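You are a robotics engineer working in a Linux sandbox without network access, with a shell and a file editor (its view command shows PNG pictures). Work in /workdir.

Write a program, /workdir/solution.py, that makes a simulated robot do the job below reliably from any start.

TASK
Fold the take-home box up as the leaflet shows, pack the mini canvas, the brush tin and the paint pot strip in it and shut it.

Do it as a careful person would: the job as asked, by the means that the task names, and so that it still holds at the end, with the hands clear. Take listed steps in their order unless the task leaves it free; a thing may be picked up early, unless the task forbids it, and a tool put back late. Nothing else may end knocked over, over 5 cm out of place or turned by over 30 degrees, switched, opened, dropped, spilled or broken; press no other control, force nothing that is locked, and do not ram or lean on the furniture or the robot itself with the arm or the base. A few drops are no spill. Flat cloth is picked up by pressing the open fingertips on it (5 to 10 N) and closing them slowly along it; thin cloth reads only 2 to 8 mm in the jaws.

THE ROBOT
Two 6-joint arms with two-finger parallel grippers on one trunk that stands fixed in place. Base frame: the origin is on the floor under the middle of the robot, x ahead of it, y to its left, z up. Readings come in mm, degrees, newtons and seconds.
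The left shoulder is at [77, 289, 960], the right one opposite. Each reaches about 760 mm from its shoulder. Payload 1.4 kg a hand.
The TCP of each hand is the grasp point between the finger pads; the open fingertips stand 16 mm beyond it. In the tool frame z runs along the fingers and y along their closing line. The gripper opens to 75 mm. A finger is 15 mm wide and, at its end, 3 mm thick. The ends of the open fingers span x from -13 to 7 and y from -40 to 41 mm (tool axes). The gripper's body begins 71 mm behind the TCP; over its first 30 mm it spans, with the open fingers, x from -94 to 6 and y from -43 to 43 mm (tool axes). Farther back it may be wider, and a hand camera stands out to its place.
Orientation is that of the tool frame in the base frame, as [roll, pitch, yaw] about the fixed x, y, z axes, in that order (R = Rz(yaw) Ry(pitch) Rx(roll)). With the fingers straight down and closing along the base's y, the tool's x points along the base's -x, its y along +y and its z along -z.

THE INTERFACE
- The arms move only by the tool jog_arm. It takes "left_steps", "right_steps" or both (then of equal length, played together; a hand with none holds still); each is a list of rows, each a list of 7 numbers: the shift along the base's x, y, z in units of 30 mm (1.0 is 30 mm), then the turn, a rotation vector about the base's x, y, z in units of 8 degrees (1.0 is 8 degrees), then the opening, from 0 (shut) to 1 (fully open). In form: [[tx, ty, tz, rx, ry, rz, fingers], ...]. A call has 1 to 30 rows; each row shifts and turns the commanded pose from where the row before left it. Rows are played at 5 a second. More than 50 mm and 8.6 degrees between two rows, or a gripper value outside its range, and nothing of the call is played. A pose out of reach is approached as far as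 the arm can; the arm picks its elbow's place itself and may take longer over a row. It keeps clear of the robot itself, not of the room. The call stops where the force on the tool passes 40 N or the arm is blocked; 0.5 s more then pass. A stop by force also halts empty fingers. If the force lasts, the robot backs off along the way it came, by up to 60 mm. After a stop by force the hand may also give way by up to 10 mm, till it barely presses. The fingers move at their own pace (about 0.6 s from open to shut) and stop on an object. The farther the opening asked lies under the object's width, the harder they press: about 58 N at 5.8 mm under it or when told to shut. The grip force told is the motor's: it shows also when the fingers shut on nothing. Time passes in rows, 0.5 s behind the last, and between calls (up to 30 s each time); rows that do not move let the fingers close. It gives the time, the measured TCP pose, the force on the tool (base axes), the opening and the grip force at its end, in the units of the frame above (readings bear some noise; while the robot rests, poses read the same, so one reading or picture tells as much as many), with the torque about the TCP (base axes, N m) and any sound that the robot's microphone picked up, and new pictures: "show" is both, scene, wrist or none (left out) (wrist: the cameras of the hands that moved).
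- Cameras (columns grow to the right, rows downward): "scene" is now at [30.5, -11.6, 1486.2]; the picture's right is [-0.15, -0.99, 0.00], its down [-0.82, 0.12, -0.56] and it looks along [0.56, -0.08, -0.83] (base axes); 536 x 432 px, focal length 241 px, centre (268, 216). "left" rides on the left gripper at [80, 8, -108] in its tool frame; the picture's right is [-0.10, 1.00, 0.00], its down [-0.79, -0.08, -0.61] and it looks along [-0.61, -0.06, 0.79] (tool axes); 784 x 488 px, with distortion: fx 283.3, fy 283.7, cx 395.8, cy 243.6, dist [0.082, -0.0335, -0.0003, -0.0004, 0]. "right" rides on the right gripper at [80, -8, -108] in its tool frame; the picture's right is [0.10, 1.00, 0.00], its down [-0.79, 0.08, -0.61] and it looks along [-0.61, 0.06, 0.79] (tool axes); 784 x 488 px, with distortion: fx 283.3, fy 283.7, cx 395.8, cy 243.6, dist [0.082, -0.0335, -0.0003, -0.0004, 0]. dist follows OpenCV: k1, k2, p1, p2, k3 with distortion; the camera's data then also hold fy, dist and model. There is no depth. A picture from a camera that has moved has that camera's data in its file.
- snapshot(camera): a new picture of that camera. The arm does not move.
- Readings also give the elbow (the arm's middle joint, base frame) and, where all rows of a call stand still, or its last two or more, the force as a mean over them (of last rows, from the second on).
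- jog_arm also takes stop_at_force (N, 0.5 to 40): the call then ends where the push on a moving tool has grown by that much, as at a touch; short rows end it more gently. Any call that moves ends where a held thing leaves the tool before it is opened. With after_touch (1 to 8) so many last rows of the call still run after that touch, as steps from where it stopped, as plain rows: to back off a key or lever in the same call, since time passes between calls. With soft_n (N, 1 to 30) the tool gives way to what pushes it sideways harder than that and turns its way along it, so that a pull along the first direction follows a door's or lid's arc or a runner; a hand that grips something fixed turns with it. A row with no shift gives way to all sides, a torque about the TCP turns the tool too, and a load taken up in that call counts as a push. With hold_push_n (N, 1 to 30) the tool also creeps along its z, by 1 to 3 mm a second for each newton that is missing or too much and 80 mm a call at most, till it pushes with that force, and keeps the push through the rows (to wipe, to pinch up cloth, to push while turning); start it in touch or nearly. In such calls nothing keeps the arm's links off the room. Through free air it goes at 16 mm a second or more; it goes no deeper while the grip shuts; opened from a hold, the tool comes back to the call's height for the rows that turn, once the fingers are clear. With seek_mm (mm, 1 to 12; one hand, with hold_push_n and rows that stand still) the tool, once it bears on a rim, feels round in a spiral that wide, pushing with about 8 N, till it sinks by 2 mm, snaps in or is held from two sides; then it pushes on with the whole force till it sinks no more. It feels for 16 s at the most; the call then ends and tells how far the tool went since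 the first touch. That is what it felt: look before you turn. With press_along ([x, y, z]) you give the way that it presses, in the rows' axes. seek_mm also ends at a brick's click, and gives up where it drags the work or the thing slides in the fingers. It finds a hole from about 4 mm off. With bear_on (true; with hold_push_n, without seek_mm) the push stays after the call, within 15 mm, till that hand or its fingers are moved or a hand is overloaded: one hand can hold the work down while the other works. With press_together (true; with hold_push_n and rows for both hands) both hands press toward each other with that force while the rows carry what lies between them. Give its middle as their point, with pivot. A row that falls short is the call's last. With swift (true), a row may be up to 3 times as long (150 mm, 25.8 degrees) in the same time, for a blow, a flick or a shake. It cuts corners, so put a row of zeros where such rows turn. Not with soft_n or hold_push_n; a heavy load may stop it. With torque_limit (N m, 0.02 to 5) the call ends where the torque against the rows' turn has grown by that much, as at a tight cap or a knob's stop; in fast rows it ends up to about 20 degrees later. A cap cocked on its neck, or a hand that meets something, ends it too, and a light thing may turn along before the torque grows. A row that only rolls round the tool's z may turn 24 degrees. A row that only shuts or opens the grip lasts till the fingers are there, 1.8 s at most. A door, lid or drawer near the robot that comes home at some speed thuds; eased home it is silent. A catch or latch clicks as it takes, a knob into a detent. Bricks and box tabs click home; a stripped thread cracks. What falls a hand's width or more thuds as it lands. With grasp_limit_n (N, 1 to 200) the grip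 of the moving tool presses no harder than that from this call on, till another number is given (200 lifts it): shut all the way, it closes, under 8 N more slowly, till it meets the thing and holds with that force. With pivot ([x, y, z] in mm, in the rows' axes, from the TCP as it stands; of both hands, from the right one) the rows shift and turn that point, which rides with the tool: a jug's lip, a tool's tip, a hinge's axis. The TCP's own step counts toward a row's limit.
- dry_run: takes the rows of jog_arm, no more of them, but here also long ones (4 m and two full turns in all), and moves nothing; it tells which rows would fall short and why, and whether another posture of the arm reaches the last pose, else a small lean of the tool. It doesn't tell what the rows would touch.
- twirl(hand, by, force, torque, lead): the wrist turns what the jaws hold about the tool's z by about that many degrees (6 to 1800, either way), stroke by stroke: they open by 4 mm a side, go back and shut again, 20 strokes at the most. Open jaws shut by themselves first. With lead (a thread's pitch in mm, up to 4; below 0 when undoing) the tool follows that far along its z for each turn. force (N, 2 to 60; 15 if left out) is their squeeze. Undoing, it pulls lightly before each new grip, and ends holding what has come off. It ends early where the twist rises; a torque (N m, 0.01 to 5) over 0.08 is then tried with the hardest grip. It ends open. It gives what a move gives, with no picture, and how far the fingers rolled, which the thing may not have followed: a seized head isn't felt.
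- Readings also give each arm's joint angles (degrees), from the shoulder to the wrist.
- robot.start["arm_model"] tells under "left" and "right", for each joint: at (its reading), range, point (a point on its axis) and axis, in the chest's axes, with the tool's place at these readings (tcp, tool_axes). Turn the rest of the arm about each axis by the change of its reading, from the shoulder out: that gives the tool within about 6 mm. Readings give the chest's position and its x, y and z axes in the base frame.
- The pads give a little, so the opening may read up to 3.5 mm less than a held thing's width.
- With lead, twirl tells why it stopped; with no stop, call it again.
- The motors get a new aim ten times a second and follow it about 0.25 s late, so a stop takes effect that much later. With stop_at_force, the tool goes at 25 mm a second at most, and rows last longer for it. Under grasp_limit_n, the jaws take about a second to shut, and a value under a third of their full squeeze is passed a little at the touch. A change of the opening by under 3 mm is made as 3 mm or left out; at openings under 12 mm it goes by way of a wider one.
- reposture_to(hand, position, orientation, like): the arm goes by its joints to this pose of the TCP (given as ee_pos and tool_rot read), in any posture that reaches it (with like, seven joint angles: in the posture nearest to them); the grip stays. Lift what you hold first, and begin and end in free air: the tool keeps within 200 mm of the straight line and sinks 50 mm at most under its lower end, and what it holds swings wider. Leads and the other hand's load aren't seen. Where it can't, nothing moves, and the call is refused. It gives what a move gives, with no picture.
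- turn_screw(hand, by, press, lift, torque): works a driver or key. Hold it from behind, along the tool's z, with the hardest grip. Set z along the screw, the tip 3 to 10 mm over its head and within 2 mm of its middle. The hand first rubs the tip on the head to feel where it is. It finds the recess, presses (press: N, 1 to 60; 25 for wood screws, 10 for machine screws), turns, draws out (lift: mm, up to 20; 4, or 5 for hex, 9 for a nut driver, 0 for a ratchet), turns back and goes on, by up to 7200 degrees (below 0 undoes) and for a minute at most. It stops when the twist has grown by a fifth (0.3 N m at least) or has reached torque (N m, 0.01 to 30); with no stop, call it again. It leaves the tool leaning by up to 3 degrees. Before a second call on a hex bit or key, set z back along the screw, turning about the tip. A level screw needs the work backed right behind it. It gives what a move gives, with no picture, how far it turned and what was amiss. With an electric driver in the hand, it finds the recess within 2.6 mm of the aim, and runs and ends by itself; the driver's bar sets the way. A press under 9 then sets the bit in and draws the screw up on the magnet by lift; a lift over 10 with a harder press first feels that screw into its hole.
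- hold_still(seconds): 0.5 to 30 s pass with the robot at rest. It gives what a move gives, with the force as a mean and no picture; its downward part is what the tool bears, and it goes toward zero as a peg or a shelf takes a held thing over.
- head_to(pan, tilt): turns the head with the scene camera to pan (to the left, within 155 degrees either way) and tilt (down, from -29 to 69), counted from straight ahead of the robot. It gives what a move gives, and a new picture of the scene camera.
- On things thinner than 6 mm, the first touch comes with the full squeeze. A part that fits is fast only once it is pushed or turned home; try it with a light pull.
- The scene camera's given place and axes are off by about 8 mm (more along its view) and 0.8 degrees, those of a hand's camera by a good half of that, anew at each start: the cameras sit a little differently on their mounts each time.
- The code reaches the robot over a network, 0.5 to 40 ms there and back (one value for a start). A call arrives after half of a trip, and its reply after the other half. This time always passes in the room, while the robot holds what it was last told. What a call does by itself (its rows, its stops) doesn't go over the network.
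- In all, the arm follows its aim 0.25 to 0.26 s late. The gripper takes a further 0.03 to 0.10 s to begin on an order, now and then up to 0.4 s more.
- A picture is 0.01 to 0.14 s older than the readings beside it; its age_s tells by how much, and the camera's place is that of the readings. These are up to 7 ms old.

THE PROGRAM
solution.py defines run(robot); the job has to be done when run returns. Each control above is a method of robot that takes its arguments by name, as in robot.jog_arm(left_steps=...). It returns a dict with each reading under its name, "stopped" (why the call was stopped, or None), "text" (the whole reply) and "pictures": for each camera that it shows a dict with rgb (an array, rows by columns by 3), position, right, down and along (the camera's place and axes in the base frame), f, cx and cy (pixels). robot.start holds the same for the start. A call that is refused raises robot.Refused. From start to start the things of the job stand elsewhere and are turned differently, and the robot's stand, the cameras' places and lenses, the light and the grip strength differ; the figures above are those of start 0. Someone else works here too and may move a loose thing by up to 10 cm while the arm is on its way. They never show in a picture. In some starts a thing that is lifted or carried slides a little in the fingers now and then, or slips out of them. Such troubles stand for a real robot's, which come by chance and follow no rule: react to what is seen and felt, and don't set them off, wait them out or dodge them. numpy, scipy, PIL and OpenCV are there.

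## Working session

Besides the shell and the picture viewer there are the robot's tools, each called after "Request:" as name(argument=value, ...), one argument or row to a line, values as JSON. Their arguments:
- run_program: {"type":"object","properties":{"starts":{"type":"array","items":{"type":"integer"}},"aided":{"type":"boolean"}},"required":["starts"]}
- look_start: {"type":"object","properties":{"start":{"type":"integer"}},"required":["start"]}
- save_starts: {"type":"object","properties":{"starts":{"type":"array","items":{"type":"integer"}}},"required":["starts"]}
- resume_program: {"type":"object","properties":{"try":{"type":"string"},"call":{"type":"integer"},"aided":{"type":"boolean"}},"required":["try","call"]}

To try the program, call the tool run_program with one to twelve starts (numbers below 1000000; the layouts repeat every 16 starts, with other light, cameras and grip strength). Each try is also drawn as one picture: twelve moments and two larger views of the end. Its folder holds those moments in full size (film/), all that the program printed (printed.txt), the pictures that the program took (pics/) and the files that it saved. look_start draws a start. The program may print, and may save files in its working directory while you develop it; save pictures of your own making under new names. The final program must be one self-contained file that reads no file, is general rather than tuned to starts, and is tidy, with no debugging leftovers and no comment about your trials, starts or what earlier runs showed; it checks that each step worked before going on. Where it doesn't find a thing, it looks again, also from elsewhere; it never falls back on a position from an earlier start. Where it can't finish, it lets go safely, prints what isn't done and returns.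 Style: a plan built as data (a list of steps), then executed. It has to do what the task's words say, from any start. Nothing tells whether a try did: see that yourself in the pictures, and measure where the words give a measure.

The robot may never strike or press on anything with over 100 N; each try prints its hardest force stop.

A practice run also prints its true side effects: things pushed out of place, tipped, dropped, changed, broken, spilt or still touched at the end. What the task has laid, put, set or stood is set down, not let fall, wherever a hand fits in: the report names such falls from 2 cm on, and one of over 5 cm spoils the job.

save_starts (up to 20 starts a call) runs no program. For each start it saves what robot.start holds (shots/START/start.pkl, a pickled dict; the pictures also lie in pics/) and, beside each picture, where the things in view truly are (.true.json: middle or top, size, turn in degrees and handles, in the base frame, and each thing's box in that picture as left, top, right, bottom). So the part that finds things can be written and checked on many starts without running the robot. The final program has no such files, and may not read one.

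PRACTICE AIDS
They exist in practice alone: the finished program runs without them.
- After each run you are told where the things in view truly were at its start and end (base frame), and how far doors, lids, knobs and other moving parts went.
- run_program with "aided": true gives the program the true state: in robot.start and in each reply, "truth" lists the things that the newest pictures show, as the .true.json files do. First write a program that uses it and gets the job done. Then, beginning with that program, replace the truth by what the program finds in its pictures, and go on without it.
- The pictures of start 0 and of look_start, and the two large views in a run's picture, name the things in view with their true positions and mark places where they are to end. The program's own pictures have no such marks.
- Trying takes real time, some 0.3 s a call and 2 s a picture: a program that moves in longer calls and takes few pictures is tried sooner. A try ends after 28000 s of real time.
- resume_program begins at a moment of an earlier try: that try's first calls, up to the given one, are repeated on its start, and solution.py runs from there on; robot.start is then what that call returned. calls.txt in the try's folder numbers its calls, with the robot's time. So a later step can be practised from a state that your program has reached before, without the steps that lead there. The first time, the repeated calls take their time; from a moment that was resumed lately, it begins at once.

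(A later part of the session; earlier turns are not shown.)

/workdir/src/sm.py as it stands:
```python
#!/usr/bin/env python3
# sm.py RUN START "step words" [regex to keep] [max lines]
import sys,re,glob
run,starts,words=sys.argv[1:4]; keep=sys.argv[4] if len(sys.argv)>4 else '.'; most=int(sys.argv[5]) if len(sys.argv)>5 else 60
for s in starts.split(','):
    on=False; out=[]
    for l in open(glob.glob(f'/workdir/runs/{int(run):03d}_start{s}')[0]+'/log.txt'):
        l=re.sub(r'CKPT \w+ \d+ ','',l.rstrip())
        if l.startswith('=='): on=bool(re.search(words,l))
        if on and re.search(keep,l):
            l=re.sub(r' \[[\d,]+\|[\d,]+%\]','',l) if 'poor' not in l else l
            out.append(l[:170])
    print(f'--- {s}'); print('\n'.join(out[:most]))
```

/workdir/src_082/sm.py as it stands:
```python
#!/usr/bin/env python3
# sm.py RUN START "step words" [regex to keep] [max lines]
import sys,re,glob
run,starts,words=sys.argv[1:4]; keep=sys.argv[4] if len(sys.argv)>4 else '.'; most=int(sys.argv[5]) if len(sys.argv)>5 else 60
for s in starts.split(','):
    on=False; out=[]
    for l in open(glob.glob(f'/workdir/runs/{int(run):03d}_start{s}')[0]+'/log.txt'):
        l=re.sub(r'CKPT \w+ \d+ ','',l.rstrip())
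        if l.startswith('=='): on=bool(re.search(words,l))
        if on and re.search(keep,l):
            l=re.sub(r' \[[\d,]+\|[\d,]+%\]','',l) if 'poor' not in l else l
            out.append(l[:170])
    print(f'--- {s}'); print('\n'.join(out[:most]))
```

```bash
cd /workdir/src; sed -n '/def pinch_plan/,/def roll_plan/p' ../src_082/job2.py | cut -c1-190; python3 sm.py 83 20 "far side" "." 60 | cut -c1-150; python3 sm.py 83 25 "near side" "." 40 | cut -c1-150
```

```text
    def pinch_plan(self, name, aim, tilt, R0):
        """Pinches a flat panel between its crease and its edge and tips it up: stages (waypoints, speed, squeeze), way back, angle."""
        at, w = self.roller(name, R0), FLAPS[name][2]

        def shut(gap, *rest):
            return at((gap - w) / 2 + 1, -3.5, gap, *rest)

        land = [shut(w + 13, w + 13, 0), shut(w + 13, w + 13, 10, -250), shut(w + 4, w + 3, 10, -250), shut(w + 4, None, PRESS, -500)]
        land += [shut(w + 1.5, w - 7, PRESS, -500)] * 5
        turn = [at(1, t, w + 1, w - 7 - 4 * (t > 12), np.interp(t, [15, 40], [PRESS, 14]), min(420, 40 + 20 * t), 3) for t in (3, 7, 11, *np.linspace(17, tilt, int(tilt / 6) - 1))]
        back = [at(1, tilt, w + 1, w + 6, 8), at(3, tilt * 0.7, w + 8, 75, 3), at(8, 10, 75, 75, 0)]
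        return [(land, 6, 17), (turn[:3], 20, 11), (turn[3:], 20, 18)], back, tilt + 3

    def roll_plan(self, name, aim, tilt, R0):
--- 20
== fold the far side up t=100
68 stroke sideF from -0: 56 55 -1 score 1
70 aim r 1.0,0.4,0.1,-3.0,-14.5,3.5
74 landed -5 v1 w-5.6 r -116,59,-11 e=-1,4,-12/1,0,-0 F=5,0,18 g=47.7/0 box=378,-188,731,184,0
76 tipped False w-12.6 r -95,61,-2 e=16,5,-16/2,-4,-1 F=-3,1,8 g=40.7/0 box=359,-191,731,183,0
81 glance off=1.6,1.6,0.7  box=361,-190,731,183,0
83 landed -7 v0 w-3.3 r -112,59,-10 e=2,3,-10/1,-1,-1 F=5,0,17 g=50.0/0 box=357,-190,732,183,0
85 tipped False w-10.0 r -96,62,-2 e=15,6,-16/2,-4,-1 F=-4,0,9 g=43.3/0 box=339,-194,731,182,0
90 glance off=2.5,1.2,0.1
92 landed -3 v1 w-3.8 r -104,59,-9 e=10,3,-11/1,-2,-0 F=4,0,16 g=49.5/0
94 tipped False w-10.2 r -93,61,-2 e=18,5,-16/2,-4,-1 F=-4,0,7 g=43.1/0 box=329,-196,731,182,0
99 glance off=0.4,0.5,0.9  box=331,-195,731,182,0
101 landed -5 v0 w-3.6 r -107,63,-9 e=7,7,-9/2,-2,0 F=5,-1,19 g=49.7/0
103 tipped False w-10.1 r -91,65,-2 e=20,9,-16/3,-4,-1 F=-4,1,8 g=43.2/0 box=312,-198,731,182,0
108 glance off=1.8,0.4,0.6  box=316,-196,732,182,0
115 look off=1.3,-1.0,0.6
117 aim r -0.4,0.6,0.3,3.8,-0.2,-0.2
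121 lag [-35. -16.]
122 lag [-21.  -0.]
123 lag [-7. -1.]
130 look off=1.3,-1.2,0.6
132 aim r -0.1,0.6,0.2,2.8,-0.9,-0.0
136 lag [-36. -13.]
137 lag [-24.  -2.]
138 lag [-10.   1.]
145 look off=1.3,-1.3,0.6
147 aim r -0.0,0.5,0.2,2.1,-1.0,-0.3
151 lag [-37. -14.]
152 lag [-24.  -1.]
153 lag [-9. -1.]
160 look off=1.3,-1.3,0.6
162 aim r 0.1,0.6,0.3,2.3,-0.9,-0.3
167 lag [-37. -15.]
168 lag [-25.   0.]
169 lag [-11.  -1.]
176 look off=1.3,-1.1,0.6
176 stroke sideF from -1: 56 0 1 score 4
178 aim r -0.4,-0.8,-0.0,-6.3,0.7,0.3
182 landed -5 v1 w-5.7 r -111,-2,-14 e=4,-2,-15/-1,-1,0 F=4,0,14 g=47.6/0 box=313,-196,732,182,0
184 tipped False w-12.4 r -83,0,-7 e=27,0,-21/-1,-6,1 F=-3,-2,6 g=40.9/0 box=289,-201,731,183,0
189 glance off=0.8,-1.1,-0.1  box=283,-203,732,184,0
191 landed -7 v0 w-4.0 r -106,-7,-10 e=8,-7,-10/-2,-2,0 F=5,-0,16 g=49.3/0
193 tipped False w-7.4 r -82,-2,-6 e=28,-2,-20/-2,-7,1 F=-3,-2,6 g=45.9/0 box=261,-211,731,184,0
198 glance off=0.8,-1.9,0.6
200 landed -3 v1 w-3.9 r -95,0,-11 e=18,0,-13/-0,-4,-0 F=4,-2,14 g=49.4/0 box=259,-212,731,184,0
202 tipped False w-11.8 r -78,1,-7 e=32,1,-21/-1,-8,1 F=-3,-1,4 g=41.5/0 box=244,-217,731,185,0
207 unexplained bearF 0 box=242,-218,731,185,3
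207 glance off=1.2,-1.7,0.6 bearF:10/0
209 landed -5 v0 w-6.5 r -100,-6,-13 e=14,-6,-14/-2,-3,0 F=5,-0,12 g=46.8/0 box=229,-219,730,187,3
211 tipped False w-9.7 r -76,1,-7 e=34,2,-20/-1,-8,1 F=-2,-2,6 g=43.6/0 box=202,-231,732,187,0
215 unexplained fearN -0 box=213,-228,719,186,19
215 unexplained sideF -1
215 unexplained wingF 0
215 glance off=3.0,-2.5,0.7 sideF:16/-0 fearN:-15/-0 wingF:-10/0
215 TROUBLE the box is not where it was
   ! 218  heard: thud
221 unexplained inner 0 box=101,-405,2,304,180
221 unexplained flap -1
221 unexplained sideF -1
221 unexplained fearF 0
--- 25
== fold the near side up t=368
251 poor aim [1|1%] r 0.1,0.2,-0.1,-0.0,0.6,0.9
252 unexplained front 0
252 unexplained inner 0
252 unexplained fearN -0
252 unexplained fearF 0
   ! 253 stopped in row 3 (right hand): the force on the tool passed its limit
256 lag [123.  12.]
   ! 257 stopped in row 4 (right hand): the arm was blocked (hand on something
258 lag [125.  10.]
259 lag [ 9. -4.]
266 unexplained front 0
266 unexplained inner 0
266 unexplained flap -0
266 unexplained sideN 0
266 unexplained fearN -0
266 unexplained bearN 0
266 unexplained sideF 73
266 unexplained fearF 0
266 unexplained bearF 0
266 unexplained wingF 0
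266 poor 30 [69,60|22,20%] off=224.3,187.7,-115.1 sideN:6/0 sideF:51/74 fearF:-5/0 bearN:17/0 flap:-8/0 wingF:8/0
266 unexplained front 0
266 unexplained inner 0
266 unexplained flap -0
266 unexplained fearN -0
266 unexplained bearN 0
266 unexplained sideF 74
266 unexplained bearF -0
266 unexplained wingF 0
266 poor 120 [91,86|25,25%] off=261.5,336.7,-123.3 sideF:98/74 fearN:-20/-0 bearN:4/0 bearF:-6/0 front:-11/0 inner:5/0 flap:10/0 wingF:-7/0
270 unexplained front 0
270 unexplained inner 0
270 unexplained lid -0
270 unexplained flap -0
270 unexplained bearN 0
270 unexplained wingN 0
270 unexplained fearF 0
270 unexplained bearF -0
270 unexplained wingF 0
```

```bash
cd /workdir/runs; sed -n 1,34p 083_start20/log.txt | cut -c1-170; echo; grep -n "== fold the far side" -A60 083_start25/log.txt | grep -v "landed\|tipped\|glance" | cut -c1-170 | tail -32; echo; grep -A40 "== lay the" 083_start28/log.txt | cut -c1-150 | head -50
```

```text
== find the blank and the things to pack t=0
2 table 256.0 636.0 418.0 [286|96%] off=0.0,0.0,0.0  box=376,-212,731,184,0
== find the hands t=3
4 aim [232|94%] l -0.6,-1.0,-1.7,1.0,8.3,3.5 
5 aim [190|93%] r -1.3,0.2,-1.5,9.5,1.4,-14.3 
== make room t=6
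8 sight paint pot strip [ 5. -3. -1.] 
8 carry left (0, 0, 0, 0) to [336. 150.   6.] at 397,113,5 true 394,104,739,5 
13 grip l -33,-309,6 e=-1,-0,0/0,0,0 F=-1,1,4 g=24.4/23 
19 down l 24,-350,6 e=-2,0,0/0,0,-0 F=-0,1,7 g=24.4/23 
24 sight paint pot strip [1. 2. 2.] 
24 left it at 337,152,8 true 333,143,739,7 
CKPT 3 24 == lay the blank straight t=36
28 aim [115|94%] r -0.2,0.2,0.2,6.0,1.5,5.8 
32 lag [  2. -13.] box=379,-184,731,184,0
33 lag [  1. -13.] 
40 look [256,236|94,96%] off=-0.0,0.5,0.3  box=380,-188,731,184,0
CKPT 4 41 == calibrate the left hand t=56
44 aim [175|94%] l 0.7,-0.3,0.5,0.7,-13.0,-4.4 
47 aim [116|97%] l -0.2,-0.3,1.0,-4.0,-0.9,-0.2 
50 aim [97|97%] l 0.3,-0.3,0.1,-2.0,0.1,-0.8 
53 aim [175|91%] l 0.2,-0.1,-0.2,0.7,-0.9,-0.5 
54 mount [  77.2    7.9 -108.3] was [  79.7    8.2 -107.3] 
CKPT 5 54 == calibrate the right hand t=78
58 aim [142|89%] r 0.4,0.6,0.6,-0.8,-5.1,1.1 
61 aim [44|88%] r -0.0,0.2,-0.0,0.2,0.0,-0.8 
64 aim [58|95%] r 0.0,0.7,-0.3,-7.2,-1.7,3.2 
67 aim [151|92%] r 0.2,0.2,-0.3,5.1,-0.8,0.8 
68 mount [ 71.5  -4.3 -95. ] was [  79.6   -7.1 -108.9] 
CKPT 6 68 == fold the far side up t=100
68 stroke sideF from -0: 56 55 -1 score 1 
70 aim [111|90%] r 1.0,0.4,0.1,-3.0,-14.5,3.5 
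74 landed -5 v1 w-5.6 r -116,59,-11 e=-1,4,-12/1,0,-0 F=5,0,18 g=47.7/0 box=378,-188,731,184,0
76 tipped False w-12.6 r -95,61,-2 e=16,5,-16/2,-4,-1 F=-3,1,8 g=40.7/0 box=359,-191,731,183,0

60-159 lag [-16.   1.   2.  -5.] 
61-169 look [221,233|93,95%] off=1.8,0.6,0.1  box=370,-175,732,184,0
62-169 stroke sideF from -1: 56 55 1 score -0 
63-171 aim [105|99%] r -0.2,0.8,0.0,1.2,1.0,-0.7 
72-198 top w-7.3 r -98,55,24 e=5,-0,-1/-0,-1,-0 F=1,-1,14 g=46.0/16 sideF=58
73-201 caught 29 r -112,55,4 e=-2,0,1/-0,1,-0 F=-4,2,10 g=44.7/9 sideF=28
74-203 tilted r -94,55,22 e=4,-0,-1/-0,-1,-0 F=0,-1,14 g=42.9/8 sideF=84
75-   ! 205  right hand out of reach, approached as far as the arm can: r
76-207 reached 114 r -92,56,25 e=-0,0,0/0,0,-0 F=2,-0,16 g=27.3/10 sideF=99 box=347,-175,731,184,0
77-   ! 208  right hand out of reach, approached as far as the arm can: r
78-210 caught 62 r -107,59,-10 e=-8,4,-13/2,-5,4 F=-4,-2,29 g=28.9/1 sideF=59 box=352,-177,732,184,0
79-   ! 211 stopped in row 11 (right hand): the force on the tool passed its limit
80-213 tilted r -108,59,8 e=-4,-1,5/-1,0,-0 F=2,-1,5 g=20.0/1 sideF=95 box=354,-178,731,185,0
81-215 reached 125 r -108,59,8 e=-4,-1,4/-1,0,-0 F=3,-0,7 g=20.0/2 
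82-217 caught 69 r -106,56,1 e=-10,2,-2/-1,0,-0 F=-3,2,14 g=17.9/0 sideF=72 box=351,-178,731,185,0
83-219 tilted r -96,54,7 e=-6,-1,-4/0,-3,1 F=-5,-1,12 g=15.1/2 sideF=125 box=349,-178,731,185,0
84-   ! 220  right hand out of reach, approached as far as the arm can: r
85-222 reached 134 r -91,54,3 e=0,-0,0/0,0,0 F=-5,0,14 g=12.0/9 sideF=129
86-   ! 223  right hand out of reach, approached as far as the arm can: r
87-   ! 229  heard: thud
88-231 unexplained front 0 sideF=74 box=176,-375,27,301,169
89-231 unexplained inner 0 
90-231 unexplained flap -0 
91-231 unexplained fearN -0 
92-231 unexplained wingN 0 
93-231 unexplained fearF 0 
94-231 poor 30 [39,29,105|15,12,96%] off=164.1,195.2,-116.7 sideF:84/74 fearN:20/-0 inner:-6/0 
95-231 unexplained front 0 
96-231 unexplained inner 0 
97-231 unexplained flap -0 
98-231 unexplained bearN 0 
99-231 unexplained wingN 0 

CKPT 3 24 == lay the blank straight t=37
28 aim [166|94%] r 0.9,0.4,-0.0,-2.1,-1.0,-0.6 
32 aim [129|94%] l -0.8,-0.1,-0.7,0.8,-6.1,2.1 
36 lag [-38.   6.  13.  -4.] box=337,-150,732,160,0
37 lag [-23.  -0.  13.  -4.] 
38 lag [-6. -1. 12. -4.] box=335,-149,732,160,0
48 unexplained inner 0 
48 unexplained flap -0 
48 unexplained sideN 0 
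48 unexplained bearN -0 
48 unexplained wingN -0 
48 unexplained sideF -0 
48 unexplained fearF 0 
48 unexplained bearF -0 
48 unexplained wingF 0 
48 poor 30 [25,54|12,24%] off=15.3,-30.5,15.9 sideF:-6/-0 fearF:22/0 flap:8/0 wingN:5/-0 
48 look [179,193|97,96%] off=-0.2,1.3,-0.0  
50 aim [140|92%] r 0.3,-0.0,-0.5,-1.7,-0.5,-0.9 
53 aim [140|71%] l 0.4,0.4,-0.3,-0.8,1.4,1.2 
57 lag [-39.   3.  11.  -1.] box=323,-156,732,163,0
58 lag [-21.  -1.  14.   2.] box=321,-158,732,164,0
59 lag [-6.  1. 13.  1.] 
69 unexplained flap -0 
69 unexplained sideN 0 
69 unexplained fearN 0 
69 unexplained bearN 0 
69 unexplained wingN -0 
69 unexplained sideF -0 
69 unexplained fearF -0 
69 unexplained bearF -0 
69 unexplained wingF 0 
69 poor 30 [35,56|17,27%] off=23.7,-11.5,9.3 sideN:14/0 sideF:-25/0 fearN:5/0 bearN:10/0 bearF:6/0 flap:20/0 wingN:-12/-0 
69 look [180,177|99,99%] off=-0.6,1.9,0.5  
71 aim [132|92%] r 0.3,0.2,-0.3,-0.7,-0.2,0.1 
75 aim [158|75%] l 0.2,-0.0,-0.1,-0.1,0.8,0.5 
81 lag [-40.  -0.   1.  -0.] box=332,-160,731,164,0
82 lag [-19.   1.   1.  -0.] 
92 unexplained flap -0 
92 look [182,177|98,99%] off=-0.6,2.2,-0.2 flap:-4/0 
94 aim [130|96%] r 0.1,0.1,0.0,0.9,-0.2,0.5 
98 aim [162|77%] l -0.0,-0.1,-0.1,0.1,0.2,0.8 
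```

```bash
cd /workdir/src; python3 sm.py 83 17 "front wall up" "." 40 | cut -c1-170 | tail -29; python3 sm.py 83 19,26 "front wall up" "." 36 | cut -c1-170 | grep -v "curl [0-9]* x" 
```

```text
555 curl 130 x=[-0.9 -1.8 -6.6] l 19,-68,48 e=0,6,15/2,-0,-0 F=-0,-3,22 g=40.0/9 sideN=88 sideF=87 fearF=111 top=54 inner=47
558 curl 145 x=[-0.8 -0.9 -7.5] l 18,-71,46 e=0,7,20/2,0,0 F=-1,-1,21 g=34.8/16 sideN=89 fearN=111 fearF=107 top=39 inner=70
561 curl 160 x=[-0.2 -0.9 -2.6] l 17,-80,6 e=-1,3,-16/0,0,-0 F=2,-2,3 g=23.6/2 sideF=88 fearN=90 fearF=90 front=89 top=79 inner=85
565 low l 17,-80,7 e=-1,1,-11/-0,0,0 F=-5,6,-3 g=26.0/2 top=72 inner=89
   ! 569 stopped in row 2 (left hand): the held thing left the tool; the comman
573 shut l 17,-86,30 e=-1,2,10/0,0,0 F=-3,1,9 g=8.8/30 front=90 top=68 inner=112
577 ironed l 18,-86,28 e=0,2,16/0,1,0 F=1,-3,30 g=8.4/26 top=66 inner=114
588 look off=0.8,-1.5,0.0 sideN:85/76 fearN:89/84 top:48/40 inner:58/66 sideN=76 sideF=82 fearN=84 fearF=86 front=53 top=40 inner=66
590 look off=1.0,-1.9,-0.0 sideN:85/76 fearN:88/84 top:49/40 inner:59/66
592 aim r 0.1,-0.2,-0.1,0.5,-1.7,-0.7
603 look off=0.6,-2.4,0.6 sideN:85/75 fearN:90/83 top:49/40 inner:60/66 sideN=75 fearN=83 front=48 box=380,-148,731,179,0
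605 aim r -0.2,-0.2,-0.4,-0.7,-1.9,-0.3
608 hold r 20,19,2 e=2,-1,-1/-0,-1,0 F=0,2,24 g=0.0/39
610 aim l 0.2,0.4,-0.3,1.7,-0.5,0.0
628 up l 18,-98,46 e=0,-1,-0/-0,0,0 F=1,-4,1 g=0.0/38 fearN=111 fearF=88 front=84 top=33 inner=57
630 open l 15,-59,54 e=-3,13,13/2,2,-0 F=2,-8,2 g=44.8/2 sideN=69 sideF=70 fearN=147 fearF=151 front=104 top=29 inner=45
633 curl 110 x=[-0.1 -1.4 -1.9] l 15,-59,51 e=-2,13,11/3,1,-0 F=-0,1,8 g=44.8/2 fearN=148 fearF=150 inner=48
636 curl 120 x=[-0.1 -2.8 -4.2] l 16,-60,47 e=-2,13,11/3,1,-0 F=-1,0,13 g=42.0/2 sideN=70 fearN=157 fearF=157 top=33 inner=51
639 curl 130 x=[-0.1 -3.2 -6. ] l 15,-60,47 e=-3,14,15/4,0,-0 F=-3,1,18 g=39.6/7 fearN=161 fearF=161 inner=54
642 curl 145 x=[-0.2 -2.4  1.4] l 21,-87,7 e=3,-8,-19/-3,-1,1 F=2,-2,-6 g=32.0/2 sideN=68 fearN=155 fearF=156 front=80 top=58 inner=103
   ! 643 stopped in row 2 (left hand): the held thing left the tool; the comman
646 curl 160 x=[-0.4 -2.1  3.6] l 21,-87,18 e=3,-5,-3/-2,-1,0 F=-0,0,-3 g=22.4/2 front=85 inner=108
650 low l 21,-86,19 e=3,-5,1/-1,-1,0 F=-2,1,-3 g=26.4/1 front=82 top=57 inner=106
657 shut l 18,-90,21 e=0,-2,1/-1,0,-0 F=-1,3,-0 g=7.2/42 fearN=110 fearF=111 front=89 top=66 inner=118
661 ironed l 19,-90,25 e=1,-2,13/-1,0,0 F=0,-0,27 g=7.6/32 top=62 inner=122
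672 look off=-0.5,-2.3,0.7 sideN:86/67 sideF:78/70 fearN:92/110 fearF:90/111 top:47/61 inner:125/115 front=53 inner=115
674 unexplained fearN 92
674 look off=-1.5,-2.4,0.9 sideN:85/67 fearN:103/110 fearF:89/111 top:46/61 inner:125/115
676 aim r 0.1,-0.3,0.0,-2.7,-2.2,0.5
--- 19
== fold the front wall up and roll it over  t=781
508 aim r -0.4,-0.3,-0.4,-0.8,-0.6,-1.0
512 hold r 25,22,2 e=7,2,-2/0,-1,0 F=3,1,31 g=0.0/36
534 up l 20,-101,37 e=2,-4,-10/-2,-0,0 F=0,-4,-3 g=0.0/39 fearN=84 fearF=86 front=76
536 open l 17,-72,70 e=-1,6,9/1,1,-1 F=1,-6,-1 g=60.0/1 sideF=77 fearN=105 fearF=106 front=94 top=39
567 low l 17,-75,47 e=-1,6,29/2,-0,0 F=1,-4,23 g=27.9/8 sideF=90 top=50 inner=59
578 look off=2.9,-3.2,-0.5 sideN:85/73 fearN:93/84 bearF:98/94 top:48/43 inner:121/34 sideN=73 sideF=79 fearN=84 fearF=85 front=52 top=43 inner=34
580 look off=3.1,-3.5,-0.6 sideN:86/73 fearN:96/84 bearF:99/94 inner:120/34
582 aim r 0.0,-0.1,0.1,-1.3,-2.3,-0.5
585 hold r 21,21,3 e=3,1,-1/0,0,-0 F=0,1,28 g=0.0/36
587 poor aim [159|50%] l 0.4,0.4,0.3,1.8,-2.1,-0.1
588 unexplained front 50
588 unexplained inner 120
588 unexplained sideN 86
606 up l 18,-98,47 e=-0,-1,0/0,0,-0 F=2,-3,1 g=0.0/36 fearN=97 fearF=88 front=84 top=39 inner=32
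608 open l 17,-85,50 e=-1,-2,30/1,-0,0 F=4,-15,8 g=19.2/0 sideN=65 sideF=67 fearN=153 fearF=155 front=108 top=47 inner=27
612 low l 17,-87,49 e=-1,-6,31/0,-0,0 F=-1,-5,24 g=25.8/0 fearF=156
623 unexplained sideF 87 sideN=62 sideF=66 fearN=91 fearF=93 front=63 top=43 inner=31
623 look off=2.4,-2.9,-0.4 sideN:85/62 bearF:98/94 top:47/43
625 look off=2.2,-2.9,-0.4 sideN:85/62 bearN:91/94 bearF:99/94 top:46/43
627 aim r 0.0,-0.3,0.1,-1.7,-1.1,-0.3
630 hold r 19,21,2 e=1,1,-2/-0,1,0 F=2,1,29 g=0.0/37 sideF=64
632 aim l 0.3,0.4,0.3,0.6,-0.9,-0.8
650 up l 17,-98,45 e=-1,-1,-1/-0,0,-0 F=2,-4,1 g=0.0/36 fearN=100 fearF=99 front=83 top=38
652 open l 14,-54,70 e=-4,17,17/5,2,-1 F=1,-6,0 g=53.1/2 sideN=64 fearN=142 fearF=144 front=106 inner=26
--- 26
== fold the front wall up and roll it over  t=716
475 aim r -0.1,-0.3,0.2,1.0,-1.5,-0.9
478 hold r 19,20,4 e=1,-0,0/0,0,-0 F=2,3,26 g=0.0/42
499 up l 15,-94,51 e=-3,3,5/1,1,0 F=0,-3,-2 g=0.0/41 sideN=72 fearN=98 fearF=92 front=89 top=41
501 open l 16,-75,63 e=-2,3,2/1,1,0 F=-0,-6,-2 g=60.2/2 fearN=103 fearF=103 front=92
532 low l 18,-75,45 e=-0,5,27/2,-0,0 F=1,-7,24 g=28.1/10 sideF=85 fearN=109 fearF=94 top=36 inner=82
543 look off=2.2,0.2,-0.1 sideN:85/73 fearN:90/84 top:48/44 inner:40/45 sideN=73 sideF=83 fearN=84 fearF=87 front=53 top=44 inner=45
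545 look off=2.2,-0.2,-0.1 sideN:86/73 fearN:91/84 top:48/44 inner:41/45
547 aim r -0.1,0.5,0.2,1.7,-1.4,-1.0
557 look off=2.6,-0.6,-0.2 sideN:85/73 fearN:91/83 top:48/44 inner:42/45 front=51 box=377,-146,731,185,0
559 aim r -0.1,0.3,0.3,2.0,-1.7,-0.6
562 hold r 17,19,4 e=-1,-1,-0/0,0,0 F=-0,2,25 g=0.0/40
564 aim l 0.0,0.4,0.3,0.2,-1.2,-1.6
582 up l 16,-97,48 e=-2,0,2/0,0,-0 F=1,-5,2 g=0.0/41 fearN=105 fearF=89 front=87 top=38 inner=40
584 open l 14,-62,55 e=-3,9,9/3,1,-0 F=3,-10,1 g=49.7/3 sideN=69 sideF=69 fearN=137 fearF=138 front=102 top=34 inner=34
609 low l 16,-64,54 e=-2,16,36/5,0,0 F=-0,-2,27 g=26.2/11 top=42 inner=36
620 look off=1.3,-0.5,0.0 sideN:85/69 top:47/43 inner:37/42 sideN=69 fearN=89 fearF=89 front=58 top=43 inner=42
622 look off=1.2,-0.6,0.1 sideN:86/69 bearF:97/93 top:47/43 inner:37/42
624 aim r -0.2,0.5,0.6,1.0,-2.2,0.2
626 hold r 17,20,4 e=-1,-0,0/0,0,0 F=0,1,26 g=0.0/37
```

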